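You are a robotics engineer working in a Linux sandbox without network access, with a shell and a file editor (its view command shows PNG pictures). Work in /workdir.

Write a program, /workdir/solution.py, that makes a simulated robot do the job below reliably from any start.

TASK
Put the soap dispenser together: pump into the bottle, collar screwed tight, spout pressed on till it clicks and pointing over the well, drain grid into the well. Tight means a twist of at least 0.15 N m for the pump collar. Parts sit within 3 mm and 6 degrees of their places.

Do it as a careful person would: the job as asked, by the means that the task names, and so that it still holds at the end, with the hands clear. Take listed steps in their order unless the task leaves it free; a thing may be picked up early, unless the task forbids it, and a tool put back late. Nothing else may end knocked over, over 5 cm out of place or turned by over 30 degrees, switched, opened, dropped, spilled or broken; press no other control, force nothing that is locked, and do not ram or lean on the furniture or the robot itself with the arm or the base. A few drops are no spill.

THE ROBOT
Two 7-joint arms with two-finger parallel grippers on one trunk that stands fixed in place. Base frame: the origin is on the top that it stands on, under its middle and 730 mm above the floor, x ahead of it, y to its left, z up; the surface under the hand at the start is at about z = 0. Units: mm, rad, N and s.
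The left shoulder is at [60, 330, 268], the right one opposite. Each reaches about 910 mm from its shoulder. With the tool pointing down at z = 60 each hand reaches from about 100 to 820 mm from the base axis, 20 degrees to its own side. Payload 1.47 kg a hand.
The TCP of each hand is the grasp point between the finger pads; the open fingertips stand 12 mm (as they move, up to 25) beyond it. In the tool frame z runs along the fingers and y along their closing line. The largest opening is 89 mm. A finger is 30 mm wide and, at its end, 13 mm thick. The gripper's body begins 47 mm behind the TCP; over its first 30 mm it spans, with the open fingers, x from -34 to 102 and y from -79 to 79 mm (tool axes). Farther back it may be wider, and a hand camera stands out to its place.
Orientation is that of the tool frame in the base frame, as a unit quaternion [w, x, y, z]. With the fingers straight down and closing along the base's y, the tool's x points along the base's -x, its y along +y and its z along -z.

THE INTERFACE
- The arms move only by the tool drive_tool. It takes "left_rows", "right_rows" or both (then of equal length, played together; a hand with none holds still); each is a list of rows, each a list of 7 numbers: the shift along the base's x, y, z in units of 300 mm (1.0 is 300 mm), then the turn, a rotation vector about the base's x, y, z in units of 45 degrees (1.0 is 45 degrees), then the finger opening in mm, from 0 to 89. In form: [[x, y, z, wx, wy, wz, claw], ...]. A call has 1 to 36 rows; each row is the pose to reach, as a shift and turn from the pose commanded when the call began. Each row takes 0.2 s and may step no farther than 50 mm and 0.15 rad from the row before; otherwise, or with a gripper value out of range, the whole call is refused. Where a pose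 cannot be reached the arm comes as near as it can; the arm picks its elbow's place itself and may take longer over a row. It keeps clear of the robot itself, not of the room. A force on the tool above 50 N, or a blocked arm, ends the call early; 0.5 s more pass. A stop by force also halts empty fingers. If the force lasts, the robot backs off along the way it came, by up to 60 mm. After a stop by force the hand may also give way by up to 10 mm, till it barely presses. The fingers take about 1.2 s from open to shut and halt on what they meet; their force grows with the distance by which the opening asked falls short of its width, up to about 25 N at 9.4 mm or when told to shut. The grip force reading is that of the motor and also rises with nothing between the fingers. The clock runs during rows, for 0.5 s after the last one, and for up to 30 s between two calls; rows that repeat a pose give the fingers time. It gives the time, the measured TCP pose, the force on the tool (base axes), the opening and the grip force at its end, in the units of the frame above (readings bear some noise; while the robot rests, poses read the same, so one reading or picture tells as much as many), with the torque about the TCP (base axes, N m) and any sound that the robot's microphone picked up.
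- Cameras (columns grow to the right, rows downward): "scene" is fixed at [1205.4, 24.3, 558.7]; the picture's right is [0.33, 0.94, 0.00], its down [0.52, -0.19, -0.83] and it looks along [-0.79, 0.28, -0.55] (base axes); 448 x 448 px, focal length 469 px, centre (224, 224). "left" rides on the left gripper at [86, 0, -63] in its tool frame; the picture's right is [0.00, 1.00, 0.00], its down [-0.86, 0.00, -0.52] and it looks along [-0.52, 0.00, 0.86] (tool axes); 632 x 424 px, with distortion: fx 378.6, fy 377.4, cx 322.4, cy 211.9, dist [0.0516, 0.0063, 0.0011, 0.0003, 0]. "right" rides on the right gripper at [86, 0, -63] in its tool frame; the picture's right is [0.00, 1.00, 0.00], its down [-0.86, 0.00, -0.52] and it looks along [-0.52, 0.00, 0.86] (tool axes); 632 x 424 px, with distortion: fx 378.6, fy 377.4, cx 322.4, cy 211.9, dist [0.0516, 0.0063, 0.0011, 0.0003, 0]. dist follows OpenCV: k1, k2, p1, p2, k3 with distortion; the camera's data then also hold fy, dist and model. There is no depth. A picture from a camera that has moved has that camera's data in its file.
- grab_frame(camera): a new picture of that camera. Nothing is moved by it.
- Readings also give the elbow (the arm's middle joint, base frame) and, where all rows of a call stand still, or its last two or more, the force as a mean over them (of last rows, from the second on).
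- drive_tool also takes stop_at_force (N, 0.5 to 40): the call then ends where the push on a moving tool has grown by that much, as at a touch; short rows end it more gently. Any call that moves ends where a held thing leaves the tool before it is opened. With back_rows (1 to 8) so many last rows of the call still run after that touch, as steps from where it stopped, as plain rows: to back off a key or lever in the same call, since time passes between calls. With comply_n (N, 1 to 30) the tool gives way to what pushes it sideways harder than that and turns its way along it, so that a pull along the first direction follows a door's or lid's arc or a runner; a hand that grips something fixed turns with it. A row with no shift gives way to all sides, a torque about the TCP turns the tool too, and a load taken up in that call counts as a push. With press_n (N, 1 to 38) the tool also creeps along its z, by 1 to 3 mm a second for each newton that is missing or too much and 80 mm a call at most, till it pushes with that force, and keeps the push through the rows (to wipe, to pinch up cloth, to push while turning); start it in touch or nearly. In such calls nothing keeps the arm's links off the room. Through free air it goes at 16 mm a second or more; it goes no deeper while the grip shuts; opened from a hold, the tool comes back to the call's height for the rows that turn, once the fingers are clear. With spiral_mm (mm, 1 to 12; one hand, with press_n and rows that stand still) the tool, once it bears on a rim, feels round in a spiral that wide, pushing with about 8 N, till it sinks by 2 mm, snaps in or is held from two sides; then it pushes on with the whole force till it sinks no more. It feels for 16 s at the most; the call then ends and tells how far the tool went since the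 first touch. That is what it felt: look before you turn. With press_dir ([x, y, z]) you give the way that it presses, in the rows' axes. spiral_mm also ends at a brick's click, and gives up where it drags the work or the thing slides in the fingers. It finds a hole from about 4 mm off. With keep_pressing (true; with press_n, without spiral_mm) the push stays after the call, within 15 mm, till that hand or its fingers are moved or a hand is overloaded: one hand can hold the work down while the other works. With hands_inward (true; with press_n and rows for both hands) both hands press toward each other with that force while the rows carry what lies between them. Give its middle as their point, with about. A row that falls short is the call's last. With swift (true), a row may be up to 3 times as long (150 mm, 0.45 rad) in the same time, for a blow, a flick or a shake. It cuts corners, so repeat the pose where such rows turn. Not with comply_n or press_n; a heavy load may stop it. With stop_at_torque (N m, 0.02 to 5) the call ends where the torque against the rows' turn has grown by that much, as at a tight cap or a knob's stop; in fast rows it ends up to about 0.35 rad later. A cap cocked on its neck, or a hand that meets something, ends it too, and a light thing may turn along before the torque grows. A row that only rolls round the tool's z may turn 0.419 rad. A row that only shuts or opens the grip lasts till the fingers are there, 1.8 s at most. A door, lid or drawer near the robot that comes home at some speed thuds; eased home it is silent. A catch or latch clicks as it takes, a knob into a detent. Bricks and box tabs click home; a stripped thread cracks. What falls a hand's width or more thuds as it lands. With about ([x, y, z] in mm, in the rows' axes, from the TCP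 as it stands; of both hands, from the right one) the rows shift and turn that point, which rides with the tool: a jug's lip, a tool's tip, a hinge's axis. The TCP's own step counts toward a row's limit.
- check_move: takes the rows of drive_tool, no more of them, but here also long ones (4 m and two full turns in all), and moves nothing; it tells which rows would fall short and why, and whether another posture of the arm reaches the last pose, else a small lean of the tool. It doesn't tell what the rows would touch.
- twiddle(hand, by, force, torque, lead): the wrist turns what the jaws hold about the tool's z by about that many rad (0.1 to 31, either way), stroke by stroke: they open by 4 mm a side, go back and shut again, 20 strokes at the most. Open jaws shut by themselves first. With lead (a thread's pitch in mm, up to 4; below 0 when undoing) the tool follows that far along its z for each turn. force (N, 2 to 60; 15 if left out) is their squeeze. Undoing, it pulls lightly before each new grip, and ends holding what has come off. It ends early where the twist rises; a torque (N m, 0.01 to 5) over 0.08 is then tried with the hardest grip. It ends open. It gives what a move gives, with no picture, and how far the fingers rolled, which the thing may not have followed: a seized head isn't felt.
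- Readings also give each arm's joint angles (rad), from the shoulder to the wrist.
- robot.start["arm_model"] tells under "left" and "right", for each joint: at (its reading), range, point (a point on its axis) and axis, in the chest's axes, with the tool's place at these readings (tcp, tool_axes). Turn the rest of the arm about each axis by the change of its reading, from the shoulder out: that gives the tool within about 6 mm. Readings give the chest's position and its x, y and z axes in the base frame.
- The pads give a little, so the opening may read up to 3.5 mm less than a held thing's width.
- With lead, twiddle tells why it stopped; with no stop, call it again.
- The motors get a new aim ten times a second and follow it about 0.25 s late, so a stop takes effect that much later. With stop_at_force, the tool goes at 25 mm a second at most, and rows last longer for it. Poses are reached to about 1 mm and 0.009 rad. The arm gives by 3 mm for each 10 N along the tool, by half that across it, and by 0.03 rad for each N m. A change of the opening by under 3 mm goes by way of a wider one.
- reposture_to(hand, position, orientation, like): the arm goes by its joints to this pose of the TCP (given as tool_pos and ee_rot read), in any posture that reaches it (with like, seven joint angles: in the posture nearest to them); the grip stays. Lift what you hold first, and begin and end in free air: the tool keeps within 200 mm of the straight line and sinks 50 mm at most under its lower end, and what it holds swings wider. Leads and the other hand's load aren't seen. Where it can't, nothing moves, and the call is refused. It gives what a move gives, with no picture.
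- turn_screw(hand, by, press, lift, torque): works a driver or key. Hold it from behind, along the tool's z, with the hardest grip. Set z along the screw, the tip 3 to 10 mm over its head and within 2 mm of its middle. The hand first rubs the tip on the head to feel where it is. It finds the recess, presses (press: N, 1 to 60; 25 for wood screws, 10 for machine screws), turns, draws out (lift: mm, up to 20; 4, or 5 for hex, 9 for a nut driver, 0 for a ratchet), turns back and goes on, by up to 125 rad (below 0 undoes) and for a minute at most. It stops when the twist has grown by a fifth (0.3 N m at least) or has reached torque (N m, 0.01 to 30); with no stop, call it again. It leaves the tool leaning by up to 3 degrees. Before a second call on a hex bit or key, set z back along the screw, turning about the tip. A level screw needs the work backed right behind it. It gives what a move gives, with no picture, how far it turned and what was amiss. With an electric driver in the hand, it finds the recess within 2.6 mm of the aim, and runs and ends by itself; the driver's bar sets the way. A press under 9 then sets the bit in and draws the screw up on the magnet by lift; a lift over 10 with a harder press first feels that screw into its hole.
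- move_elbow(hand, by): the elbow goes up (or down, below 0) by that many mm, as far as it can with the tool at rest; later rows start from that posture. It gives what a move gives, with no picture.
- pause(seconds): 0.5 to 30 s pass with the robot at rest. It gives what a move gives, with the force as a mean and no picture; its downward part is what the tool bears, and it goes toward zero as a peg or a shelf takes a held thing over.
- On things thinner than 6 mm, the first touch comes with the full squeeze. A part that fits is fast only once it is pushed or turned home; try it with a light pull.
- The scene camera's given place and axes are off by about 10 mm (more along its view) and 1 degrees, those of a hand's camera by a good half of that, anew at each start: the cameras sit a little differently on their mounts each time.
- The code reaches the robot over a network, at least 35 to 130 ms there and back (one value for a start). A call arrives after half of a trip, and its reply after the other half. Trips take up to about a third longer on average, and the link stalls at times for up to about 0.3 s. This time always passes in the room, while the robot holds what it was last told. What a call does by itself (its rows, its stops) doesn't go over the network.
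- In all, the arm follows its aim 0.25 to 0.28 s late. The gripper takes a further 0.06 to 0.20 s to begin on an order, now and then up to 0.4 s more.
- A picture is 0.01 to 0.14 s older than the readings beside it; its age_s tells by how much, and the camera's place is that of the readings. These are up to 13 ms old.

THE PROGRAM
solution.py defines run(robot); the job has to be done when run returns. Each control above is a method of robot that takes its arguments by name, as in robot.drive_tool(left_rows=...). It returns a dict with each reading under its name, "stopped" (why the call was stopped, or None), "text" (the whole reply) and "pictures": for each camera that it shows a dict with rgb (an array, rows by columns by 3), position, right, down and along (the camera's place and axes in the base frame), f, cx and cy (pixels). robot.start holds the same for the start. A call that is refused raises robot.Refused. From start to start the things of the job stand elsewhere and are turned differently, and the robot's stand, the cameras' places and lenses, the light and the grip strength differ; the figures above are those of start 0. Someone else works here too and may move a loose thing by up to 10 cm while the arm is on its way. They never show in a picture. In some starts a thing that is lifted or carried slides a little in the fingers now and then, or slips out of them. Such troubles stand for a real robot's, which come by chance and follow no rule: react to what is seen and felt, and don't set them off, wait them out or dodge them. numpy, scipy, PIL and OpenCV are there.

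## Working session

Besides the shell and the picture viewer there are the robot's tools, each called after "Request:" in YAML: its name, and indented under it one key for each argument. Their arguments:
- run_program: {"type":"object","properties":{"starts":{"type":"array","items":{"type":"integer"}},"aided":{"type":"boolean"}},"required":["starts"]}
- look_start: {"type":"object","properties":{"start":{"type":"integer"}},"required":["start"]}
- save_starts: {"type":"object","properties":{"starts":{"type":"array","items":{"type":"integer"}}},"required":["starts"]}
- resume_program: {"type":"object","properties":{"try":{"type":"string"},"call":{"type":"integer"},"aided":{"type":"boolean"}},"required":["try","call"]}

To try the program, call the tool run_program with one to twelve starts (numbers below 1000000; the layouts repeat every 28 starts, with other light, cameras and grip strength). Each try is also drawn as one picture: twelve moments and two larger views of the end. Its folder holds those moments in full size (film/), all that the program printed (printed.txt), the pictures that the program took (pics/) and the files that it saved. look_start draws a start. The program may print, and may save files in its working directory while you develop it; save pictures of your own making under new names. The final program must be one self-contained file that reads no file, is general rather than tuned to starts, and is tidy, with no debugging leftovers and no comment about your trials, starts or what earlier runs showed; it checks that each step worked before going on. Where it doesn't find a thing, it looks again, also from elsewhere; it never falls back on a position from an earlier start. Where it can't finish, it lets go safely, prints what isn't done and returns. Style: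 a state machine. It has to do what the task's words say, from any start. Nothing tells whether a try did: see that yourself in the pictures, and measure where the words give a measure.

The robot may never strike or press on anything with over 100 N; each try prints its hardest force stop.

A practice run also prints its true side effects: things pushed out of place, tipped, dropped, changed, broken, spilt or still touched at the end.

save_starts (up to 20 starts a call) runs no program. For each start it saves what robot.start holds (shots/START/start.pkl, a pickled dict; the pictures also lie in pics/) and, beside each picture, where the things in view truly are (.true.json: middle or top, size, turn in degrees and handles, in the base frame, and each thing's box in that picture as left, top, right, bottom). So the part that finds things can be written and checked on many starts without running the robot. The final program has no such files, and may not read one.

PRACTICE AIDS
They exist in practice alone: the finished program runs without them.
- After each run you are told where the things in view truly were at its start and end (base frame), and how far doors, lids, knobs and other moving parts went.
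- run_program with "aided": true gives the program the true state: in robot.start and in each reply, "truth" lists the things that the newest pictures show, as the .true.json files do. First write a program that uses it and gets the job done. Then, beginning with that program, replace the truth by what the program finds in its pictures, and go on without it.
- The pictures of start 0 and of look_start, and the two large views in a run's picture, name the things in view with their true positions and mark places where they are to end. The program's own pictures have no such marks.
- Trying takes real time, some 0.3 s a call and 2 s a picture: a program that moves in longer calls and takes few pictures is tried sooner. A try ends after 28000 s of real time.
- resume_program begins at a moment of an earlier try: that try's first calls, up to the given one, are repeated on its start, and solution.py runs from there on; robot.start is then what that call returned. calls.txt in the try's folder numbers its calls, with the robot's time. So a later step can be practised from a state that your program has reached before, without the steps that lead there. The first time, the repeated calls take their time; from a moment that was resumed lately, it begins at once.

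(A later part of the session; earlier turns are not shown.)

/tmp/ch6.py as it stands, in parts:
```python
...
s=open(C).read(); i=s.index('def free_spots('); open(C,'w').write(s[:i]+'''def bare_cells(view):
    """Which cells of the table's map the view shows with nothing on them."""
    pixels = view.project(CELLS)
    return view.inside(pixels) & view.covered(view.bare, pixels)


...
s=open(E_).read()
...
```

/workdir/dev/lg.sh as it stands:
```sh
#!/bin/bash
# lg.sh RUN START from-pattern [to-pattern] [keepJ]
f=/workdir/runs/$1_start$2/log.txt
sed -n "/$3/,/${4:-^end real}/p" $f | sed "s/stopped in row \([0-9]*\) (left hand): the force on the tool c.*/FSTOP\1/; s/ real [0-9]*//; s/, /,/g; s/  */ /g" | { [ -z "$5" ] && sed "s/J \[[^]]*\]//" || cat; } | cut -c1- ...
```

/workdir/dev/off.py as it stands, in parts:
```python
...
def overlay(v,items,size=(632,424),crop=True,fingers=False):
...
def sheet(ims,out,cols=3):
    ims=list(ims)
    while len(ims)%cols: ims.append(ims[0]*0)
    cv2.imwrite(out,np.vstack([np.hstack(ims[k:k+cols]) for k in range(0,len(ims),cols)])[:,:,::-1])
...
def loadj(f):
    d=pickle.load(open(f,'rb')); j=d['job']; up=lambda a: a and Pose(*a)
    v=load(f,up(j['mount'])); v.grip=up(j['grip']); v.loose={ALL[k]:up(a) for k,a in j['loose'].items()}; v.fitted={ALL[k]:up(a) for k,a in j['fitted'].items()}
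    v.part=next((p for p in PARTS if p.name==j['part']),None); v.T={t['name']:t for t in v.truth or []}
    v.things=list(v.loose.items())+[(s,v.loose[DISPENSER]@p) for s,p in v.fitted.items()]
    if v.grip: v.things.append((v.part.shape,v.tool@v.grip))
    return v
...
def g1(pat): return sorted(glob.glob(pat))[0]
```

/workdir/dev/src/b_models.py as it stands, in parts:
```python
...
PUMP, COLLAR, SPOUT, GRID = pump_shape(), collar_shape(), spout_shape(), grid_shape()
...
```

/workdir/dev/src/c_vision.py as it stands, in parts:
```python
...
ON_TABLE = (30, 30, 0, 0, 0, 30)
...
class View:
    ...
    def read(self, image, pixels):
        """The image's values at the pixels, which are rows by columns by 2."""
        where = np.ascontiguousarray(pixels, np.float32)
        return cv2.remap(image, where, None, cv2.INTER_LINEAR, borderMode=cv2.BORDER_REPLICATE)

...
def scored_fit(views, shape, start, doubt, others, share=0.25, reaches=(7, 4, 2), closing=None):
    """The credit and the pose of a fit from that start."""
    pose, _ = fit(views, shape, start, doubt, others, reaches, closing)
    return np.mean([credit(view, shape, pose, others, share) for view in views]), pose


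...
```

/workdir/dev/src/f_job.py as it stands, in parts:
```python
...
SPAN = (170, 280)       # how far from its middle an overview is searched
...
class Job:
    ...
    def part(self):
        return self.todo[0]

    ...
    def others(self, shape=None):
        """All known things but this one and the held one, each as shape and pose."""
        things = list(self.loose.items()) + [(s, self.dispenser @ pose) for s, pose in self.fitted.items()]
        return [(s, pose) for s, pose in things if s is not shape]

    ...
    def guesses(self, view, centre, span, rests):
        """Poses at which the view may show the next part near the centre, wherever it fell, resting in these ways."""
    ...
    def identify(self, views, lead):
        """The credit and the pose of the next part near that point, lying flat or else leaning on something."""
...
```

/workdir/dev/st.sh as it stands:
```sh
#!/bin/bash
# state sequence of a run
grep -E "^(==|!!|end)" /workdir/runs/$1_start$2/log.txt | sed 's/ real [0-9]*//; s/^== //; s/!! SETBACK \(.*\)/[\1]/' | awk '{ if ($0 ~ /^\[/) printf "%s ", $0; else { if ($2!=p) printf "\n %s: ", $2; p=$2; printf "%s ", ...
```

Request:
run_program:
  starts: [24,26,27,3]
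  aided: true

```text
start 24: the program ran to its end; ended at 1684 s after 582 calls; force stops 0; side effects: none; picture: runs/026_start24/film.png
truly, at the start (base frame, mm): soap dispenser middle [616.0, 324.0, 53.0], turned 93.0 degrees; soap pump middle [626.0, 73.0, 73.0], turned 73.0 degrees; drain grid middle [721.0, 493.0, 17.0], turned 94.0 degrees; pump collar middle [723.0, -19.0, 9.0], turned 115.0 degrees; pump spout middle [711.0, 140.0, 12.0], turned 69.0 degrees; pump holder middle [626.0, 73.0, 48.0], turned 73.0 degrees; tea towel middle [452.0, -20.0, 3.0]; egg middle [418.0, 317.0, 26.0], turned 77.0 degrees; egg middle [418.0, 267.0, 26.0], turned 77.0 degrees; side plate middle [420.0, 300.0, 10.0], turned 90.0 degrees; measuring jug middle [200.0, -20.0, 73.0], turned -120.0 degrees; spray bottle middle [470.0, -360.0, 135.0], turned -150.0 degrees
truly, at the end (base frame, mm): soap dispenser middle [599.0, 308.0, 53.0], turned 94.0 degrees; soap pump middle [602.0, 250.0, 81.0], turned -21.0 degrees; drain grid middle [594.0, 345.0, 25.0], turned -87.0 degrees; pump collar middle [603.0, 250.0, 102.0], turned 138.0 degrees; pump spout middle [601.0, 273.0, 150.0], turned 94.0 degrees; egg middle [418.0, 317.0, 26.0], turned 77.0 degrees; spray bottle middle [470.0, -360.0, 135.0], turned -150.0 degrees; egg middle [418.0, 267.0, 26.0], turned 77.0 degrees; pump holder middle [626.0, 73.0, 48.0], turned 73.0 degrees; side plate middle [420.0, 300.0, 10.0], turned 90.0 degrees
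truly, parts that move: spray bottle trigger turns from 0 (shut) to 20 (open) degrees: -0 at the start, -0 to -0 on the way, -0 at the end
Setback: forced drop
The pump has slipped out of the fingers.
Setback: forced drop
The collar has slipped out of the fingers.
Setback: the collar did not go home
Setback: the collar did not go home
Setback: the collar did not go home
Setback: the collar did not go home
Setback: the collar was laid down to be taken anew
Setback: the collar did not go home
Setback: the collar did not go home
Setback: the arm was stopped: the force on the tool changed by as much as was asked
Setback: the collar did not go home
Setback: the collar was laid down to be taken anew
Setback: forced drop
The spout has slipped out of the fingers.
Setback: forced drop
The grid has slipped out of the fingers.
Setback: the grid does not sit right
Setback: the grid is not where it was

start 26: the program ran to its end; ended at 3035 s after 596 calls; force stops 0; side effects: sd spout on the floor; picture: runs/026_start26/film.png
truly, at the start (base frame, mm): soap dispenser middle [610.0, 344.0, 53.0], turned 95.0 degrees; soap pump middle [612.0, 151.0, 73.0], turned 82.0 degrees; drain grid middle [741.0, 450.0, 17.0], turned 90.0 degrees; pump collar middle [748.0, 78.0, 9.0], turned 122.0 degrees; pump spout middle [695.0, 214.0, 12.0], turned 94.0 degrees; tea towel middle [452.0, -20.0, 3.0]; pump holder middle [612.0, 151.0, 48.0], turned 82.0 degrees; spray bottle trigger middle [502.0, -342.0, 225.0], turned to -0.0 degrees (shut 0.0, open 20.0); measuring jug middle [200.0, -20.0, 73.0], turned -120.0 degrees; egg middle [418.0, 317.0, 26.0], turned 77.0 degrees; side plate middle [420.0, 300.0, 10.0], turned 90.0 degrees; egg middle [418.0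, 267.0, 26.0], turned 77.0 degrees; spray bottle middle [470.0, -360.0, 135.0], turned -150.0 degrees; kitchen scale middle [240.0, -280.0, 9.0], turned -90.0 degrees; mug middle [170.0, 220.0, 48.0], turned -130.0 degrees
truly, at the end (base frame, mm): soap dispenser middle [611.0, 345.0, 53.0], turned 92.0 degrees; soap pump middle [613.0, 287.0, 82.0], turned -47.0 degrees; drain grid middle [741.0, 450.0, 17.0], turned 90.0 degrees; pump collar middle [613.0, 287.0, 102.0], turned 173.0 degrees; pump spout middle [1867.0, -794.0, -721.0], turned -26.0 degrees; spray bottle trigger middle [502.0, -342.0, 225.0], turned to -0.0 degrees (shut 0.0, open 20.0); pump holder middle [702.0, 0.0, 48.0], turned 82.0 degrees; egg middle [418.0, 267.0, 26.0], turned 77.0 degrees; tea towel middle [452.0, -20.0, 3.0]; egg middle [418.0, 317.0, 26.0], turned 77.0 degrees; side plate middle [420.0, 300.0, 10.0], turned 90.0 degrees; spray bottle middle [470.0, -360.0, 135.0], turned -150.0 degrees; measuring jug middle [200.0, -20.0, 73.0], turned -120.0 degrees
truly, parts that move: spray bottle trigger turns from 0 (shut) to 20 (open) degrees: -0 at the start, -0 to -0 on the way, -0 at the end
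Setback: forced drop
The pump has slipped out of the fingers.
Setback: the pump was laid down to be taken anew
Setback: forced drop
The collar has slipped out of the fingers.
Setback: room had to be made for taking the collar
Setback: the collar is not where it was
Setback: the arm was stopped: the held thing left the tool
The collar has slipped out of the fingers.
Setback: the arm was stopped: the held thing left the tool
The collar has slipped out of the fingers.
Setback: the collar was laid down to be taken anew
Setback: forced drop
The spout has slipped out of the fingers.
Setback: there is no room to take the spout
Setback: the spout was not found
Setback: room had to be made for taking the spout
Setback: the spout was not found
Not done: spout, grid

start 27: the program ran to its end; ended at 818 s after 176 calls; force stops 0; side effects: none; picture: runs/026_start27/film.png
truly, at the start (base frame, mm): soap dispenser middle [597.0, 260.0, 53.0], turned 87.0 degrees; soap pump middle [674.0, 89.0, 73.0], turned 110.0 degrees; drain grid middle [735.0, 358.0, 17.0], turned 111.0 degrees; pump collar middle [636.0, -19.0, 9.0], turned 83.0 degrees; pump spout middle [696.0, 242.0, 12.0], turned 102.0 degrees; measuring jug middle [200.0, -20.0, 73.0], turned -120.0 degrees; tea towel middle [452.0, -20.0, 3.0]; egg middle [418.0, 317.0, 26.0], turned 77.0 degrees; egg middle [418.0, 267.0, 26.0], turned 77.0 degrees; side plate middle [420.0, 300.0, 10.0], turned 90.0 degrees; mug middle [170.0, 220.0, 48.0], turned -130.0 degrees; spray bottle middle [470.0, -360.0, 135.0], turned -150.0 degrees; pump holder middle [674.0, 89.0, 48.0], turned 110.0 degrees; kitchen scale middle [240.0, -280.0, 9.0], turned -90.0 degrees
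truly, at the end (base frame, mm): soap dispenser middle [597.0, 260.0, 53.0], turned 87.0 degrees; soap pump middle [599.0, 75.0, 54.0], turned 121.0 degrees; drain grid middle [735.0, 358.0, 17.0], turned 111.0 degrees; pump collar middle [636.0, -19.0, 9.0], turned 83.0 degrees; pump spout middle [696.0, 242.0, 12.0], turned 102.0 degrees; pump holder middle [674.0, 89.0, 48.0], turned 110.0 degrees; tea towel middle [452.0, -20.0, 3.0]; egg middle [418.0, 267.0, 26.0], turned 77.0 degrees; side plate middle [420.0, 300.0, 10.0], turned 90.0 degrees; egg middle [418.0, 317.0, 26.0], turned 77.0 degrees; measuring jug middle [200.0, -20.0, 73.0], turned -120.0 degrees; spray bottle middle [470.0, -360.0, 135.0], turned -150.0 degrees; mug middle [170.0, 220.0, 48.0], turned -130.0 degrees
Setback: forced drop
The pump has slipped out of the fingers.
Setback: the pump was not found
Setback: the pump was not found
Setback: the pump was not found
Not done: pump, collar, spout, grid

start 3: the program ran to its end; ended at 1355 s after 387 calls; force stops 0; side effects: none; picture: runs/026_start3/film.png
truly, at the start (base frame, mm): soap dispenser middle [623.0, 348.0, 53.0], turned 88.0 degrees; soap pump middle [606.0, 73.0, 73.0], turned 87.0 degrees; drain grid middle [734.0, 332.0, 17.0], turned 82.0 degrees; pump collar middle [759.0, 77.0, 9.0], turned 103.0 degrees; pump spout middle [645.0, 182.0, 12.0], turned 72.0 degrees; egg middle [418.0, 317.0, 26.0], turned 77.0 degrees; egg middle [418.0, 267.0, 26.0], turned 77.0 degrees; side plate middle [420.0, 300.0, 10.0], turned 90.0 degrees; tea towel middle [452.0, -20.0, 3.0]; pump holder middle [606.0, 73.0, 48.0], turned 87.0 degrees; spray bottle trigger middle [502.0, -342.0, 225.0],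 turned to -0.0 degrees (shut 0.0, open 20.0); measuring jug middle [200.0, -20.0, 73.0], turned -120.0 degrees; mug middle [170.0, 220.0, 48.0], turned -130.0 degrees; spray bottle middle [470.0, -360.0, 135.0], turned -150.0 degrees; kitchen scale middle [240.0, -280.0, 9.0], turned -90.0 degrees
truly, at the end (base frame, mm): soap dispenser middle [623.0, 348.0, 53.0], turned 86.0 degrees; soap pump middle [619.0, 290.0, 81.0], turned -128.0 degrees; drain grid middle [626.0, 385.0, 25.0], turned 86.0 degrees; pump collar middle [619.0, 290.0, 102.0], turned 121.0 degrees; pump spout middle [620.0, 313.0, 150.0], turned 87.0 degrees; spray bottle trigger middle [502.0, -342.0, 225.0], turned to -0.0 degrees (shut 0.0, open 20.0); egg middle [418.0, 317.0, 26.0], turned 77.0 degrees; spray bottle middle [470.0, -360.0, 135.0], turned -150.0 degrees; egg middle [418.0, 267.0, 26.0], turned 77.0 degrees; pump holder middle [606.0, 73.0, 48.0], turned 87.0 degrees; side plate middle [420.0, 300.0, 10.0], turned 90.0 degrees
truly, parts that move: spray bottle trigger turns from 0 (shut) to 20 (open) degrees: -0 at the start, -0 to -0 on the way, -0 at the end
Setback: forced drop
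The pump has slipped out of the fingers.
Setback: forced drop
The collar has slipped out of the fingers.
Setback: the collar was laid down to be taken anew
Setback: forced drop
The spout has slipped out of the fingers.
Setback: forced drop
The grid has slipped out of the fingers.
Setback: the grid is not where it was
Setback: the grid is not where it was
Setback: the grid is not where it was
Setback: the grid was laid down to be taken anew
Setback: the grid was laid down to be taken anew
```

```bash
cd /workdir; for s in 24 26 27 3; do dev/st.sh 026 $s; done; grep "^end real" runs/026_start*/log.txt
```

```text
 pump: prepare calibrate survey pick [forced drop] recover survey search pick carry align insert release inspect 
 collar: survey pick [forced drop] recover survey search pick carry align insert [the collar did not go home] recover survey carry align insert [the collar did not go home] recover survey carry align insert [the collar did not go home] recover survey carry align insert [the collar did not go home] recover survey lay_down [the collar was laid down to be taken anew] recover survey search pick carry align insert [the collar did not go home] recover survey carry align insert [the collar did not go home] recover survey carry align insert [the arm was stopped: the force on the tool changed by as much as was asked] recover carry align insert [the collar did not go home] recover survey lay_down [the collar was laid down to be taken anew] recover survey search pick carry align insert release inspect screw inspect 
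 spout: survey pick [forced drop] recover survey search pick carry align insert release inspect 
 grid: survey pick [forced drop] recover survey search pick carry align insert release inspect [the grid does not sit right] pick [the grid is not where it was] recover survey search pick carry align insert release inspect 
 : tidy finish end 

 pump: prepare calibrate survey pick [forced drop] recover survey search pick lay_down [the pump was laid down to be taken anew] recover survey search pick carry align insert release inspect 
 collar: survey pick [forced drop] recover survey search pick make_room [room had to be made for taking the collar] recover survey search pick [the collar is not where it was] recover survey search pick lay_down [the arm was stopped: the held thing left the tool] recover survey search pick carry [the arm was stopped: the held thing left the tool] recover survey search pick lay_down [the collar was laid down to be taken anew] recover survey search pick carry align insert release inspect screw inspect 
 spout: survey pick [forced drop] recover survey search pick make_room [there is no room to take the spout] recover survey search [the spout was not found] recover survey search pick make_room [room had to be made for taking the spout] recover survey search [the spout was not found] 
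 : end 

 pump: prepare calibrate survey pick [forced drop] recover survey search [the pump was not found] recover survey search [the pump was not found] recover survey search [the pump was not found] 
 : end 

 pump: prepare calibrate survey pick [forced drop] recover survey search pick carry align insert release inspect 
 collar: survey pick [forced drop] recover survey search pick lay_down [the collar was laid down to be taken anew] recover survey search pick carry align insert release inspect screw inspect 
 spout: survey pick [forced drop] recover survey search pick carry align insert release inspect 
 grid: survey pick [forced drop] recover survey search pick [the grid is not where it was] recover survey search pick [the grid is not where it was] recover survey search pick [the grid is not where it was] recover survey search pick lay_down [the grid was laid down to be taken anew] recover survey search pick lay_down [the grid was laid down to be taken anew] recover survey search pick carry align insert release inspect 
 : tidy finish end 
runs/026_start24/log.txt:end real 1969
runs/026_start26/log.txt:end real 4080
runs/026_start27/log.txt:end real 1052
runs/026_start3/log.txt:end real 1594
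```

```bash
cd /workdir; W=200 dev/lg.sh 026 24 "== search collar" "== lay_down" | grep -v "found\|scores" | head -90
```

```text
== search collar
 #112 drive12 t383 [668. 358.5 302.8] h-0.2 l22.1 F [0.53,0.21,0.25] Tz 0.01 gap 88.4 0.1  
 #113 look v35_collar_search
 #114 drive15 t389 [661.7 366.6 198.6] h-46.2 l0.1 F [0.22,-0.12,-0.24] Tz 0.02 gap 88.4 0.1  
 #115 drive19 t393 [661.7 366.6 114.9] h-46.2 l0.1 F [-0.36,0.1,-0.07] Tz 0.0 gap 88.4 0.1  
 #116 look v36_collar_search
 #117 drive22 t398 [660.6 377.1 198.9] h53.7 l0.4 F [0.5,0.03,0.0] Tz -0.04 gap 88.4 0.1  
 #118 drive19 t403 [661.6 377.1 115.3] h53.7 l0.4 F [0.2,0.08,0.38] Tz -0.01 gap 88.4 0.1  
 #119 look v37_collar_search
 fit collar credit 0.25 [650.48 360.3 25. ] yaw 4.4 tilt 180.0 TRUE [ 744. -128.] z[0.0,17.0] yaw 34.0 tilt 0
 #120 drive23 t433 [689.6 289.2 199. ] h-50.4 l0.2 F [0.05,0.11,0.38] Tz -0.02 gap 88.4 0.0  
 #121 drive6 t435 [689.2 289.3 183.4] h-50.3 l0.2 F [0.0,0.14,-0.24] Tz 0.0 gap 88.4 0.1  
 #122 look v38_collar_search
 #123 drive20 t440 [662.2 332.7 199.3] h49.5 l0.4 F [-0.33,-0.17,-0.34] Tz 0.01 gap 88.4 0.1  
 #124 drive19 t444 [662.7 332.8 113.9] h49.5 l0.4 F [0.7,-0.12,0.11] Tz 0.01 gap 88.4 0.1  
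 #125 look v39_collar_search
 fit collar credit 0.20 [653.85 310.82 17. ] yaw 0.7 tilt 180.0 TRUE [ 744. -128.] z[0.0,17.0] yaw 34.0 tilt 0
 #126 drive17 t472 [668.8 102.1 303. ] h-0.2 l22.3 F [0.06,-0.32,0.35] Tz 0.01 gap 88.4 0.1  
 #127 look v40_collar_search
 #128 drive21 t480 [ 745.7 -133.4 197.5] h-83.8 l21.1 F [0.24,-0.23,0.11] Tz 0.01 gap 88.4 0.1  
 #129 drive23 t485 [ 746.8 -134.1 97.2] h-83.8 l20.2 F [0.66,0.16,0.16] Tz -0.01 gap 88.4 0.0  
 #130 look v41_collar_search
 #131 drive23 t490 [ 752.1 -124.4 199.6] h16.0 l21.5 F [0.34,0.02,-0.33] Tz 0.0 gap 88.4 0.1  
 #132 drive23 t495 [ 752.2 -125.3 96.9] h16.4 l20.5 F [0.12,0.29,0.24] Tz -0.01 gap 88.4 0.2  
 #133 look v42_collar_search
 fit collar credit 0.76 [ 743.39 -128.64 -0.5 ] yaw -2.6 tilt 0.0 TRUE [ 744. -128.] z[0.0,17.0] yaw 34.0 tilt 0
== pick collar
 #134 drive15 t501 [ 724.4 -116.6 199. ] h-32.8 l32.3 F [-0.03,0.28,-0.02] Tz 0.01 gap 48.5 0.0  
 #135 drive23 t507 [ 724.8 -116.4 96. ] h-32.6 l32.3 F [-0.14,-0.24,-0.35] Tz 0.01 gap 48.5 0.1  
 #136 look v43_collar_pick
 fit collar credit 0.81 [ 743.96 -128.82 -0.5 ] yaw -2.6 tilt 0.0 TRUE [ 744. -128.] z[0.0,17.0] yaw 34.0 tilt 0
 #137 drive12 t510 [ 725.3 -115.9 52.7] h-32.6 l32.3 F [0.07,-0.05,0.09] Tz -0.01 gap 48.5 0.1  
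 #138 look v44_collar_pick
 fit collar credit 0.90 [ 743.9 -128.81 -0.5 ] yaw -2.6 tilt 0.0 TRUE [ 744. -128.] z[0.0,17.0] yaw 34.0 tilt 0
 #139 drive8 t512 [ 738.4 -123.8 31.3] h-32.6 l32.3 F [0.11,-0.19,-0.08] Tz -0.01 gap 48.5 0.0  
 #140 drive3 t514 [ 737.5 -124. 29.9] h-32.6 l32.3 F [-0.09,0.09,-0.06] Tz -0.05 gap 48.5 0.2  
 #141 drive3 t515 [ 736.3 -124.6 30.7] h-32.7 l31.8 F [0.3,0.0,0.03] Tz -0.03 gap 48.5 0.0  
 approach miss [ 0.34 0.43 0.35 -0.23 -0.12 0.1 ]
 #142 drive3 t517 [ 736.3 -124.6 30.6] h-32.7 l31.8 F [0.12,0.1,-0.04] Tz 0.01 gap 36.0 27.9  
== carry collar
 #143 drive10 t519 [ 734.5 -125.8 93.4] h-32.8 l31.8 F [-0.12,0.27,0.03] Tz 0.0 gap 36.0 27.9  
 #144 drive21 t525 [607.9 268.3 231.2] h-12.2 l31.6 F [0.07,0.37,-0.21] Tz 0.02 gap 36.0 28.2  
 #145 drive7 t527 [608.4 266.7 206.7] h-12.2 l31.6 F [0.01,0.21,0.34] Tz -0.02 gap 36.0 28.3  
== align collar
 #146 look v45_collar_align
 held collar credit 0.94 change 3.6 [617.1 263.84 178.9 ] yaw 17.9 tilt 1.0 TRUE [617. 265.] z[176.0,193.0] yaw 55.0 tilt 0
 grip [-6.82 0.95 28.45] axis [ 30.86 -0.08 -48.28]
 fit dispenser credit 0.99 [615.54 322.76 0. ] yaw 92.9 tilt 0.0 TRUE [616. 324.] z[0.0,105.0] yaw 93.0 tilt 0
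 #147 drive8 t534 [607.7 268.1 185.5] h-12.4 l32.3 F [-0.08,0.22,0.08] Tz 0.04 gap 36.0 28.0  
 #148 look v46_collar_align
 held collar credit 0.94 change 0.3 [616.49 265.4 157.97] yaw 17.7 tilt 0.2 TRUE [617. 266.] z[155.0,172.0] yaw 55.0 tilt 0
 grip [-6.98 0.82 28.17] axis [ 30.84 -0.09 -48.3 ]
 fit dispenser credit 0.98 [615.48 323.04 0. ] yaw 92.9 tilt 0.0 TRUE [616. 324.] z[0.0,105.0] yaw 93.0 tilt 0
== insert collar
 #149 drive17 t538 [608.2 268. 143.2] h-12.4 l32.3 F [-0.2,0.16,-0.28] Tz -0.01 gap 36.0 28.1  
 #150 drive3 t539 [609.4 266.9 143.4] h-12.4 l32.3 F [0.15,-0.07,0.27] Tz -0.03 gap 36.0 27.8  
 #151 drive3 t540 [609.2 267.5 143.7] h-12.1 l32.8 F [-0.16,-0.07,-0.17] Tz 0.04 gap 36.0 27.8  
 approach miss [ 0.3 0.33 -0.2 0.07 0.25 -0.15]
 #152 drive18 t543 [608.7 267.7 133.3] h-12.2 l32.7 F [-2.5,-0.2,1.1] Tz 0.01 gap 36.0 27.8  FSTOP12
 #153 drive2 t544 [608.6 267.7 133.3] h-12.2 l32.8 F [0.8,-0.9,0.0] Tz 0.0 gap 36.0 28.3  
 #154 drive10 t546 [608.6 267.7 133.3] h-12.2 l32.8 F [-0.8,-0.2,1.1] Tz 0.02 gap 36.0 27.8  FSTOP2
 #155 drive2 t546 [608.6 267.7 133.3] h-12.2 l32.8 F [-0.1,-1.5,0.6] Tz 0.01 gap 36.0 27.9  
 #156 drive10 t548 [608.6 267.7 133.3] h-12.2 l32.8 F [-0.2,-0.7,-0.1] Tz -0.05 gap 36.0 28.0  FSTOP3
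 #157 drive2 t549 [608.6 267.7 133.3] h-12.2 l32.8 F [0.5,0.0,-0.3] Tz 0.0 gap 36.0 28.3  
 #158 drive10 t550 [608.6 267.7 133.3] h-12.1 l32.9 F [0.0,-0.1,0.8] Tz -0.01 gap 36.0 28.1  FSTOP3
 #159 drive2 t551 [608.6 267.7 133.3] h-12.1 l32.9 F [1.61,-1.44,-0.42] Tz -0.06 gap 36.0 28.0  
 #160 drive10 t552 [608.6 267.7 133.3] h-12.2 l32.8 F [0.8,0.2,-0.1] Tz 0.02 gap 36.0 27.9  FSTOP4
 #161 drive2 t553 [608.6 267.7 133.3] h-12.1 l32.8 F [-0.9,-0.2,0.5] Tz -0.01 gap 36.0 27.7  
 #162 drive10 t555 [608.6 267.7 133.3] h-12.1 l32.9 F [-0.7,0.8,0.7] Tz -0.02 gap 36.0 27.5  FSTOP3
 #163 drive2 t556 [608.4 267.6 133.3] h-12.1 l32.7 F [1.1,-1.2,0.8] Tz 0.0 gap 36.0 27.9  
!! SETBACK the collar did not go home
== recover collar
 #164 drive3 t557 [608.4 267.6 133.3] h-12.1 l32.7 F [1.51,-0.61,0.94] Tz -0.02 gap 36.0 27.6  
 #165 drive10 t560 [609.9 268.4 203.2] h-12.1 l32.7 F [-0.07,-0.17,0.02] Tz -0.02 gap 36.0 27.4  
 #166 drive6 t563 [608.6 267. 260.1] h-12.1 l32.7 F [-0.11,0.2,0.3] Tz 0.02 gap 36.0 28.2  
== survey collar
 #167 drive8 t565 [667.2 360.7 303.6] h-0.2 l21.9 F [-0.02,-0.11,-0.08] Tz 0.01 gap 36.0 28.0  
 #168 look v47_collar_survey
 #169 drive12 t571 [667.4 99.3 303.1] h0.2 l21.9 F [0.06,-0.19,-0.21] Tz -0.02 gap 36.0 28.0  
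 #170 look v48_collar_survey
 #171 drive9 t577 [652. 229.3 220.8] h0.1 l29.9 F [-0.14,-0.15,-0.41] Tz -0.01 gap 36.0 27.9  
 #172 look v49_collar_survey
== carry collar
 #173 drive7 t584 [608.3 260.5 218. ] h-11.5 l32.6 F [-0.29,0.06,-0.09] Tz -0.01 gap 36.0 27.5  
 #174 drive6 t585 [608.2 261.7 202.1] h-12.0 l32.4 F [0.03,-0.28,-0.18] Tz 0.02 gap 36.0 27.3  
== align collar
 #175 look v50_collar_align
 held collar credit 0.93 change 0.3 [616.95 258.98 174.36] yaw 18.2 tilt 0.1 TRUE [617. 260.] z[169.0,189.0] yaw 57.0 tilt 3
 grip [-7.18 0.91 28.3 ] axis [ 30.81 -0.12 -48.31]
 fit dispenser credit 0.96 [614.48 316.32 0. ] yaw 93.3 tilt 0.0 TRUE [615. 315.] z[0.0,105.0] yaw 93.0 tilt 0
```

```bash
cd /workdir; W=200 dev/lg.sh 026 27 "FORCED" "not found" | grep -v "found \|scores\|drive" | head -60; ls runs/026_start27/ | head -70 | tr '\n' ' '
```

```text
FORCED DROP share 0.13 [659.9 105.6 275.5]
!! SETBACK forced drop
== recover pump
== survey pump
 #32 look v11_pump_survey
 #34 look v12_pump_survey
== search pump
 #36 look v13_pump_search
 #38 look v14_pump_search
 #41 look v15_pump_search
 #44 look v16_pump_search
 fit pump credit 0.27 [677.09 29.96 3.05] yaw 144.5 tilt 83.7 TRUE [599. 75.] z[-4.0,111.0] yaw 121.0 tilt 136
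 #47 look v17_pump_search
 #50 look v18_pump_search
 fit pump credit 0.48 [653.7 333.45 3.05] yaw -100.1 tilt 83.7 TRUE [599. 75.] z[-4.0,111.0] yaw 121.0 tilt 136
 #52 look v19_pump_search
 #54 look v20_pump_search
 #56 look v21_pump_search
 #58 look v22_pump_search
 #61 look v23_pump_search
 #64 look v24_pump_search
 fit pump credit 0.32 [465.67 385.75 3.05] yaw -39.7 tilt 83.7 TRUE [599. 75.] z[-4.0,111.0] yaw 121.0 tilt 136
 #66 look v25_pump_search
 #69 look v26_pump_search
 #72 look v27_pump_search
 fit pump credit 0.42 [653.33 227.81 3.05] yaw 95.5 tilt 83.7 TRUE [599. 75.] z[-4.0,111.0] yaw 121.0 tilt 136
 #75 look v28_pump_search
 #78 look v29_pump_search
 fit pump credit 0.30 [562.29 113.75 3.05] yaw 179.9 tilt 83.7 TRUE [599. 75.] z[-4.0,111.0] yaw 121.0 tilt 136
!! SETBACK the pump was not found
calls.txt film film.png log.txt pics printed.txt solution.py v01_pump_calibrate.pkl v02_pump_calibrate.pkl v03_pump_calibrate.pkl v04_pump_calibrate.pkl v05_pump_calibrate.pkl v06_pump_calibrate.pkl v07_pump_survey.pkl v08_pump_survey.pkl v09_pump_pick.pkl v10_pump_pick.pkl v11_pump_survey.pkl v12_pump_survey.pkl v13_pump_search.pkl v14_pump_search.pkl v15_pump_search.pkl v16_pump_search.pkl v17_pump_search.pkl v18_pump_search.pkl v19_pump_search.pkl v20_pump_search.pkl v21_pump_search.pkl v22_pump_search.pkl v23_pump_search.pkl v24_pump_search.pkl v25_pump_search.pkl v26_pump_search.pkl v27_pump_search.pkl v28_pump_search.pkl v29_pump_search.pkl v30_pump_survey.pkl v31_pump_survey.pkl v32_pump_search.pkl v33_pump_search.pkl v34_pump_search.pkl v35_pump_search.pkl v36_pump_search.pkl v37_pump_search.pkl v38_pump_search.pkl v39_pump_search.pkl v40_pump_search.pkl v41_pump_search.pkl v42_pump_search.pkl v43_pump_search.pkl v44_pump_search.pkl v45_pump_search.pkl v46_pump_search.pkl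 v47_pump_search.pkl v48_pump_search.pkl v49_pump_survey.pkl v50_pump_survey.pkl v51_pump_search.pkl v52_pump_search.pkl v53_pump_search.pkl v54_pump_search.pkl v55_pump_search.pkl v56_pump_search.pkl v57_pump_search.pkl v58_pump_search.pkl v59_pump_search.pkl v60_pump_search.pkl v61_pump_search.pkl v62_pump_search.pkl v63_pump_search.pkl 
```

View /workdir/runs/026_start27/film.png

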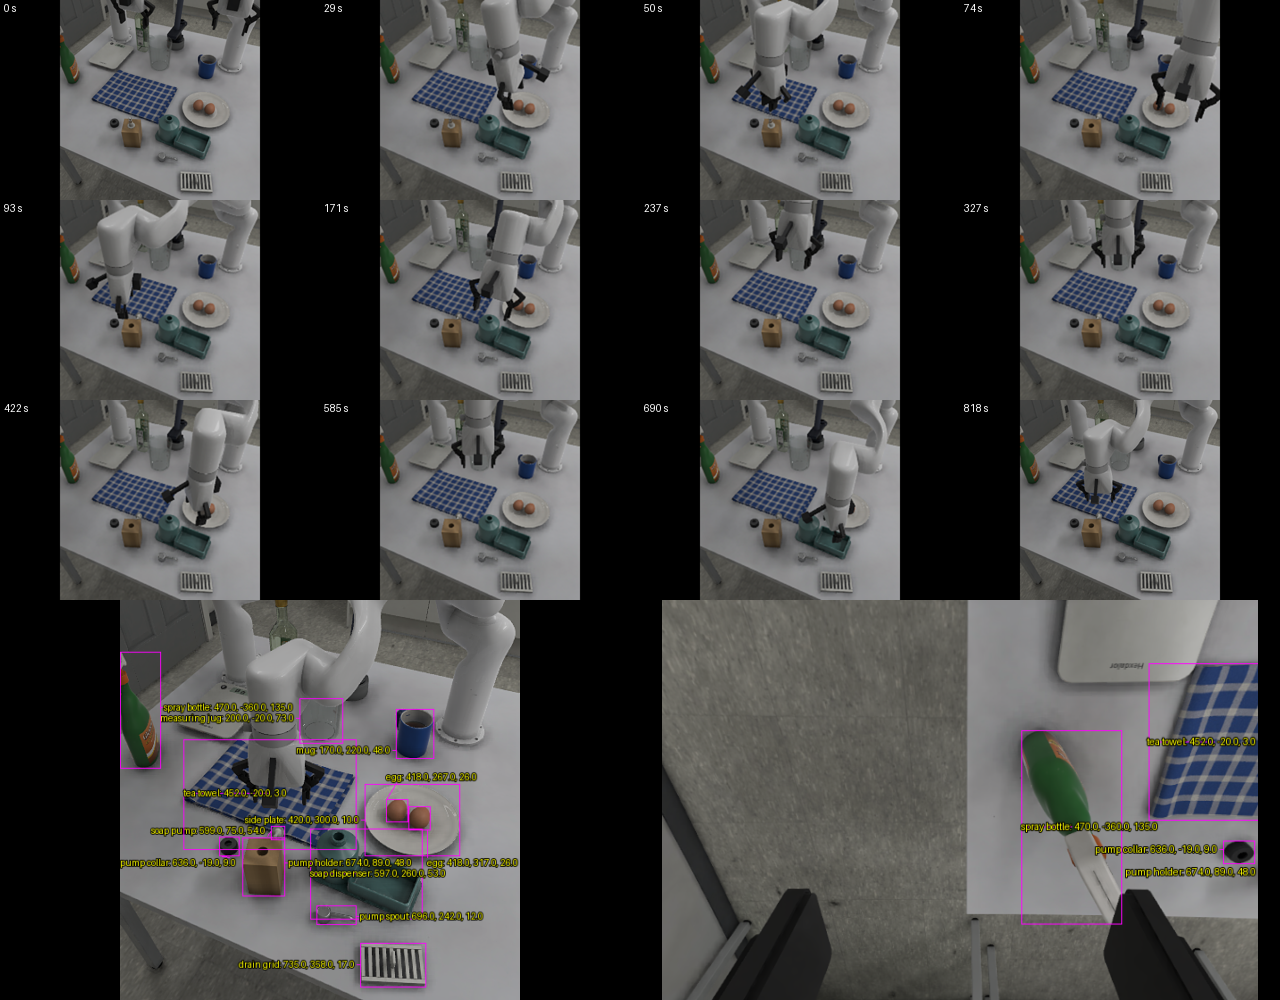

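```bash
cd /workdir; cat > /tmp/v.py <<'EOF'
exec(open('dev/off.py').read())
vs=[loadj(g1('runs/026_start27/v%02d_*'%n)) for n in (13,14,15,16,28,29)]
sheet([overlay(v,[],crop=False) for v in vs],'dev/o.png',2)
EOF
timeout 100 python /tmp/v.py; W=200 dev/lg.sh 026 26 "== search spout" | grep -v "found \|scores\|drive" | cut -c1-150| head -70
```

```text
== search spout
 #301 look v87_spout_search
 #304 look v88_spout_search
 #307 look v89_spout_search
 fit spout credit 0.42 [546.14 98.68 12.99] yaw 87.8 tilt 90.0 TRUE [1867. -794.] z[-740.0,-702.0] yaw -26.0 tilt 90
 #310 look v90_spout_search
 #313 look v91_spout_search
 fit spout credit 0.57 [655.27 350.67 32. ] yaw 80.6 tilt 180.0 TRUE [1867. -794.] z[-740.0,-702.0] yaw -26.0 tilt 90
 #315 look v92_spout_search
 #318 look v93_spout_search
 #321 look v94_spout_search
 fit spout credit 0.51 [570.33 67.98 0. ] yaw 90.4 tilt 0.0 TRUE [1867. -794.] z[-740.0,-702.0] yaw -26.0 tilt 90
 #324 look v95_spout_search
 #327 look v96_spout_search
 fit spout credit 0.43 [481.29 102.59 12.99] yaw -5.0 tilt 90.0 TRUE [1867. -794.] z[-740.0,-702.0] yaw -26.0 tilt 90
 #330 look v97_spout_search
 #333 look v98_spout_search
 fit spout credit 0.50 [638.92 269.13 12.99] yaw 88.5 tilt 90.0 TRUE [1867. -794.] z[-740.0,-702.0] yaw -26.0 tilt 90
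 #336 look v99_spout_search
 #339 look v100_spout_search
 fit spout credit 0.51 [641.99 312.56 20.99] yaw 89.9 tilt 90.0 TRUE [1867. -794.] z[-740.0,-702.0] yaw -26.0 tilt 90
== pick spout
== make_room spout
!! SETBACK there is no room to take the spout
== recover spout
== survey spout
 #342 look v101_spout_survey
 #344 look v102_spout_survey
== search spout
 #346 look v103_spout_search
 #349 look v104_spout_search
 #352 look v105_spout_search
 fit spout credit 0.49 [654.72 418.57 32. ] yaw -77.7 tilt 180.0 TRUE [1867. -794.] z[-740.0,-702.0] yaw -26.0 tilt 90
 #355 look v106_spout_search
 #358 look v107_spout_search
 fit spout credit 0.57 [545.06 93.48 12.99] yaw 87.2 tilt 90.0 TRUE [1867. -794.] z[-740.0,-702.0] yaw -26.0 tilt 90
 #361 look v108_spout_search
 #364 look v109_spout_search
 fit spout credit 0.56 [642.02 318.52 12.99] yaw -93.4 tilt 90.0 TRUE [1867. -794.] z[-740.0,-702.0] yaw -26.0 tilt 90
 #367 look v110_spout_search
 #370 look v111_spout_search
 fit spout credit 0.40 [493.43 226.66 24. ] yaw 65.3 tilt 180.0 TRUE [1867. -794.] z[-740.0,-702.0] yaw -26.0 tilt 90
 #372 look v112_spout_search
 #375 look v113_spout_search
 #378 look v114_spout_search
 fit spout credit 0.54 [578.82 80.18 0. ] yaw 100.2 tilt 0.0 TRUE [1867. -794.] z[-740.0,-702.0] yaw -26.0 tilt 90
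 #381 look v115_spout_search
 #384 look v116_spout_search
 fit spout credit 0.53 [ 546.03 -105.3 12.99] yaw 88.1 tilt 90.0 TRUE [1867. -794.] z[-740.0,-702.0] yaw -26.0 tilt 90
 #387 look v117_spout_search
 #390 look v118_spout_search
 fit spout credit 0.51 [641.7 330.18 12.99] yaw -90.5 tilt 90.0 TRUE [1867. -794.] z[-740.0,-702.0] yaw -26.0 tilt 90
 #393 look v119_spout_search
 #396 look v120_spout_search
 fit spout credit 0.54 [642. 311.69 20.99] yaw 89.9 tilt 90.0 TRUE [1867. -794.] z[-740.0,-702.0] yaw -26.0 tilt 90
 #398 look v121_spout_search
 #401 look v122_spout_search
 #404 look v123_spout_search
 fit spout credit 0.35 [775.4 419.29 0. ] yaw 86.5 tilt 0.0 TRUE [1867. -794.] z[-740.0,-702.0] yaw -26.0 tilt 90
 #407 look v124_spout_search
 #410 look v125_spout_search
 fit spout credit 0.54 [642.44 392.98 12.99] yaw -84.9 tilt 90.0 TRUE [1867. -794.] z[-740.0,-702.0] yaw -26.0 tilt 90
 #412 look v126_spout_search
 #415 look v127_spout_search
 #418 look v128_spout_search
 fit spout credit 0.59 [ 544.61 -173.59 12.99] yaw 90.0 tilt 90.0 TRUE [1867. -794.] z[-740.0,-702.0] yaw -26.0 tilt 90
 #421 look v129_spout_search
 #424 look v130_spout_search
 fit spout credit 0.47 [559.43 -41.27 24. ] yaw 76.9 tilt 180.0 TRUE [1867. -794.] z[-740.0,-702.0] yaw -26.0 tilt 90
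 #426 look v131_spout_search
```

View /workdir/dev/o.png

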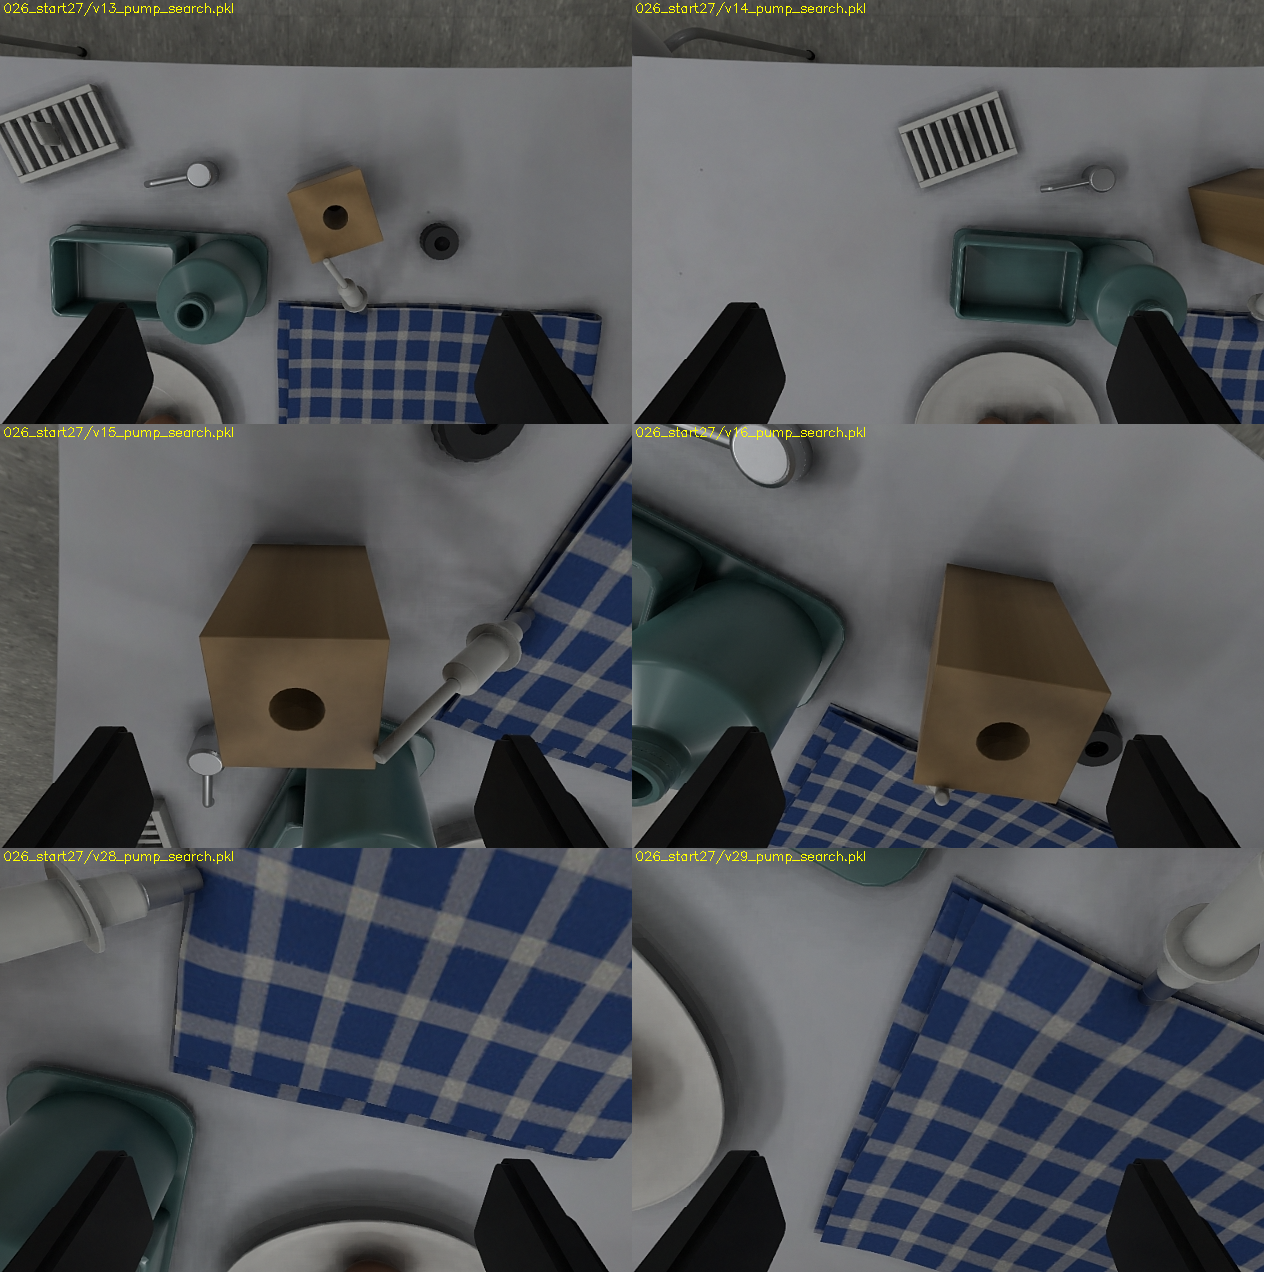

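```bash
cd /workdir; for f in $(grep -l "left the tool" runs/*/log.txt); do echo $f; grep -B3 "left the tool" $f | grep -E "^==|left the tool" | grep -v SETBACK | sed 's/F \[.*J \[[^]]*\]//' | cut -c1-150; done 2>/dev/null | head -70
```

```text
runs/016_start0/log.txt
== carry spout real 848
  #166 drive20 t541 [655.  132.4 287. ] h14.7 l17.2  stopped in row 6 (left hand): the held thing left the tool; the comman ['heard: thud, thud']
runs/016_start6/log.txt
== carry collar real 214
  #52 drive12 t150 [728.4  80.8  98. ] h9.9 l1.7  stopped in row 1 (left hand): the held thing left the tool; the comman 
runs/021_start11/log.txt
== carry spout real 498
  #107 drive14 t368 [584.6 286.2 203. ] h-92.4 l0.2  stopped in row 14 (left hand): the held thing left the tool; the comma 
runs/021_start8/log.txt
== carry spout real 490
  #102 drive10 t353 [756.  187.8  79.8] h-44.5 l16.0  stopped in row 8 (left hand): the held thing left the tool; the comman 
runs/022_start16/log.txt
== carry collar real 250
  #63 drive13 t182 [594.1 154.5 192.9] h-16.2 l0.2  stopped in row 10 (left hand): the held thing left the tool; the comma ['heard: thud']
runs/026_start26/log.txt
== lay_down collar real 578
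  #174 drive18 t548 [587.6 654.5  85.2] h98.9 l-36.1  stopped in row 18 (left hand): the held thing left the tool; the comma 
== carry collar real 648
  #198 drive14 t623 [618.9 403.3 188.9] h6.8 l0.1  stopped in row 10 (left hand): the held thing left the tool; the comma ['heard: thud']
```

```bash
cd /workdir; W=170 dev/lg.sh 026 26 "== search collar" "== screw" | grep -v "scores" | grep -E "^==|!!|fit|held|left the|gap [0-9]\.|approach" | cut -c1-170 | head -70
```

```text
== search collar
 fit collar credit 0.68 [723.08 161.22 17. ] yaw -5.9 tilt 180.0 TRUE [723. 161.] z[0.0,17.0] yaw -167.0 tilt 180
== pick collar
== make_room collar
 fit holder credit 0.98 [611.33 151.41 0. ] yaw 82.1 tilt 0.0 TRUE [612. 151.] z[0.0,96.0] yaw 82.0 tilt 0
 fit holder credit 0.99 [610.7 151.54 0. ] yaw 82.1 tilt 0.0 TRUE [612. 151.] z[0.0,96.0] yaw 82.0 tilt 0
 approach miss [-0.8 0.24 -0.1 0.35 0.09 -0.14]
!! SETBACK room had to be made for taking the collar
== recover collar
== survey collar
== search collar
 fit collar credit 0.71 [722.86 161.3 17. ] yaw 0.1 tilt 180.0 TRUE [723. 161.] z[0.0,17.0] yaw -167.0 tilt 180
== pick collar
 fit collar credit 0.72 [723.77 162.26 17. ] yaw 13.9 tilt 180.0 TRUE [723. 161.] z[0.0,17.0] yaw -167.0 tilt 180
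!! SETBACK the collar is not where it was
== recover collar
== survey collar
== search collar
 fit collar credit 0.85 [722.89 160.94 17. ] yaw -17.6 tilt 180.0 TRUE [723. 161.] z[0.0,17.0] yaw -167.0 tilt 180
== pick collar
 fit collar credit 1.00 [723.19 160.69 17. ] yaw -17.5 tilt 180.0 TRUE [723. 161.] z[0.0,17.0] yaw -167.0 tilt 180
 fit collar credit 1.00 [722.73 160.48 17. ] yaw -14.7 tilt 180.0 TRUE [723. 161.] z[0.0,17.0] yaw -167.0 tilt 180
 approach miss [ 0.05 -0.53 -0.59 -0.02 -0.19 0.15]
== lay_down collar
 #174 drive18 t548 [587.6 654.5 85.2] h98.9 l-36.1 F [0.28,0.11,0.48] Tz 0.01 gap 0.3 20.9  stopped in row 18 (left hand): the held thing left the tool; the comma 
!! SETBACK the arm was stopped: the held thing left the tool
== recover collar
 #175 drive3 t550 [587.5 654.5 85.2] h98.9 l-35.9 F [0.29,-0.07,0.07] Tz 0.0 gap 0.3 20.4  
== survey collar
== search collar
 fit collar credit 0.93 [625.36 543.97 -0.5 ] yaw 1.0 tilt 0.0 TRUE [626. 544.] z[0.0,17.0] yaw 175.0 tilt 0
== pick collar
 fit collar credit 0.99 [625.23 544. -0.5 ] yaw 1.0 tilt 0.0 TRUE [626. 544.] z[0.0,17.0] yaw 175.0 tilt 0
 fit collar credit 0.96 [624.67 543.74 -0.5 ] yaw 1.0 tilt 0.0 TRUE [626. 544.] z[0.0,17.0] yaw 175.0 tilt 0
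 approach miss [ 0.37 0.64 -0.14 -0.11 -0.02 -0.22]
== carry collar
 #198 drive14 t623 [618.9 403.3 188.9] h6.8 l0.1 F [1.1,-2.9,0.4] Tz -0.01 gap 0.0 22.6  stopped in row 10 (left hand): the held thing left the tool; the comma ['heard: t
!! SETBACK the arm was stopped: the held thing left the tool
== recover collar
 #199 drive3 t625 [617.7 408.1 188.9] h7.2 l0.1 F [0.16,-0.1,0.19] Tz 0.02 gap 0.0 23.1  
== survey collar
== search collar
 fit collar credit 0.91 [618.65 537.07 17. ] yaw 2.4 tilt 180.0 TRUE [619. 537.] z[0.0,17.0] yaw -92.0 tilt 180
== pick collar
 fit collar credit 0.96 [619.38 537.38 17. ] yaw 0.1 tilt 180.0 TRUE [619. 537.] z[0.0,17.0] yaw -92.0 tilt 180
 fit collar credit 0.92 [619.53 537.34 17. ] yaw -2.2 tilt 180.0 TRUE [619. 537.] z[0.0,17.0] yaw -92.0 tilt 180
 approach miss [-0.22 0.37 0.3 -0.16 -0.02 0.03]
== lay_down collar
!! SETBACK the collar was laid down to be taken anew
== recover collar
== survey collar
== search collar
 fit collar credit 0.80 [597.16 630.33 18. ] yaw -40.0 tilt 90.0 TRUE [591. 636.] z[-5.0,41.0] yaw -129.0 tilt 90
== pick collar
 fit collar credit 0.93 [597.88 630.26 18. ] yaw -39.3 tilt 90.0 TRUE [591. 636.] z[-5.0,41.0] yaw -129.0 tilt 90
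 fit collar credit 0.95 [597.81 630.02 18. ] yaw -39.6 tilt 90.0 TRUE [591. 636.] z[-5.0,41.0] yaw -129.0 tilt 90
 approach miss [-0.17 0.56 0.58 -0.18 -0.05 0.25]
== carry collar
== align collar
 held collar credit 1.00 change 0.8 [613.34 285.8 176.51] yaw 109.3 tilt 0.3 TRUE [613. 286.] z[176.0,193.0] yaw -179.0 tilt 0
 held collar credit 1.00 change 0.3 [613.94 285.86 158.87] yaw 109.3 tilt 0.3 TRUE [614. 287.] z[158.0,175.0] yaw -179.0 tilt 0
== insert collar
 approach miss [-0.1 0.6 -0.23 -0.24 -0.28 0.25]
== release collar
== inspect collar
 fit dispenser credit 0.93 [608.86 344.79 0. ] yaw 94.4 tilt 0.0 TRUE [609. 344.] z[0.0,105.0] yaw 94.0 tilt 0
 fit collar credit 0.85 [613.36 287.13 103.53] yaw 109.2 tilt 0.3 TRUE [614. 286.] z[103.0,120.0] yaw -179.0 tilt 0
 fitted collar True [ 0.16 -0.04 0.53] [-57.84 -0.04 103.53] yaw 14.7 tilt 0.3
== screw collar
```

```bash
cd /workdir; cat > /tmp/v.py <<'EOF'
exec(open('dev/off.py').read())
class FJ(Job):
    def __init__(s,v):
        s.loose=dict(v.loose); s.fitted=dict(v.fitted); s.todo=[v.part]; s.grip=None
for n in (13,19,20,22):
    v=loadj(g1('runs/026_start27/v%02d_*'%n)); j=FJ(v); shape=v.part.shape
    t=time.time()
    g=j.guesses(v,v.aim,SPAN,v.part.leanings); t1=time.time()
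    fits=[scored_fit([v],shape,s,ON_TABLE,j.others(),share=0.5) for s in g]
    fits.sort(key=first_of,reverse=True)
    print(n,len(g),'%.1f %.1f'%(t1-t,time.time()-t1),[(round(a,2),(p@shape.middle).round(),round(p.tilt)) for a,p in fits[:5]])
vs=[loadj(g1('runs/026_start27/v%02d_*'%n)) for n in (15,13)]
j=FJ(vs[0]); t=time.time(); a,p=j.identify(vs,np.array([599,75,50.])); print(a,p@PUMP.middle,p.tilt,time.time()-t)
EOF
timeout 500 python /tmp/v.py
```

```text
13 74 8.9 3.2 [(np.float64(0.92), array([597.,  75.,  48.]), 134), (np.float64(0.58), array([586.,  82.,  48.]), 134), (np.float64(0.56), array([646., 261.,  19.]), 84), (np.float64(0.54), array([576.,  83.,  25.]), 109), (np.float64(0.54), array([573.,  48.,  25.]), 109)]
19 72 11.5 4.4 [(np.float64(0.56), array([648., 284.,  19.]), 84), (np.float64(0.54), array([647., 288.,  33.]), 109), (np.float64(0.5), array([748., 293.,  57.]), 34), (np.float64(0.48), array([648., 278.,  19.]), 86), (np.float64(0.46), array([648., 278.,  19.]), 86)]
20 26 8.2 1.3 [(np.float64(0.49), array([534., -95.,  11.]), 86), (np.float64(0.49), array([534., -95.,  11.]), 86), (np.float64(0.46), array([ 583., -110.,   48.]), 134), (np.float64(0.46), array([497., -93.,  11.]), 86), (np.float64(0.45), array([565., -52.,  11.]), 84)]
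22 73 12.5 4.1 [(np.float64(0.51), array([556., 296.,  49.]), 86), (np.float64(0.5), array([553., 303.,  33.]), 109), (np.float64(0.48), array([556., 285.,  49.]), 84), (np.float64(0.48), array([502., 242.,  37.]), 59), (np.float64(0.47), array([556., 287.,  49.]), 84)]
0.8980654761904762 [599.06  75.    55.06] 135.5189249249332 19.164026260375977
```

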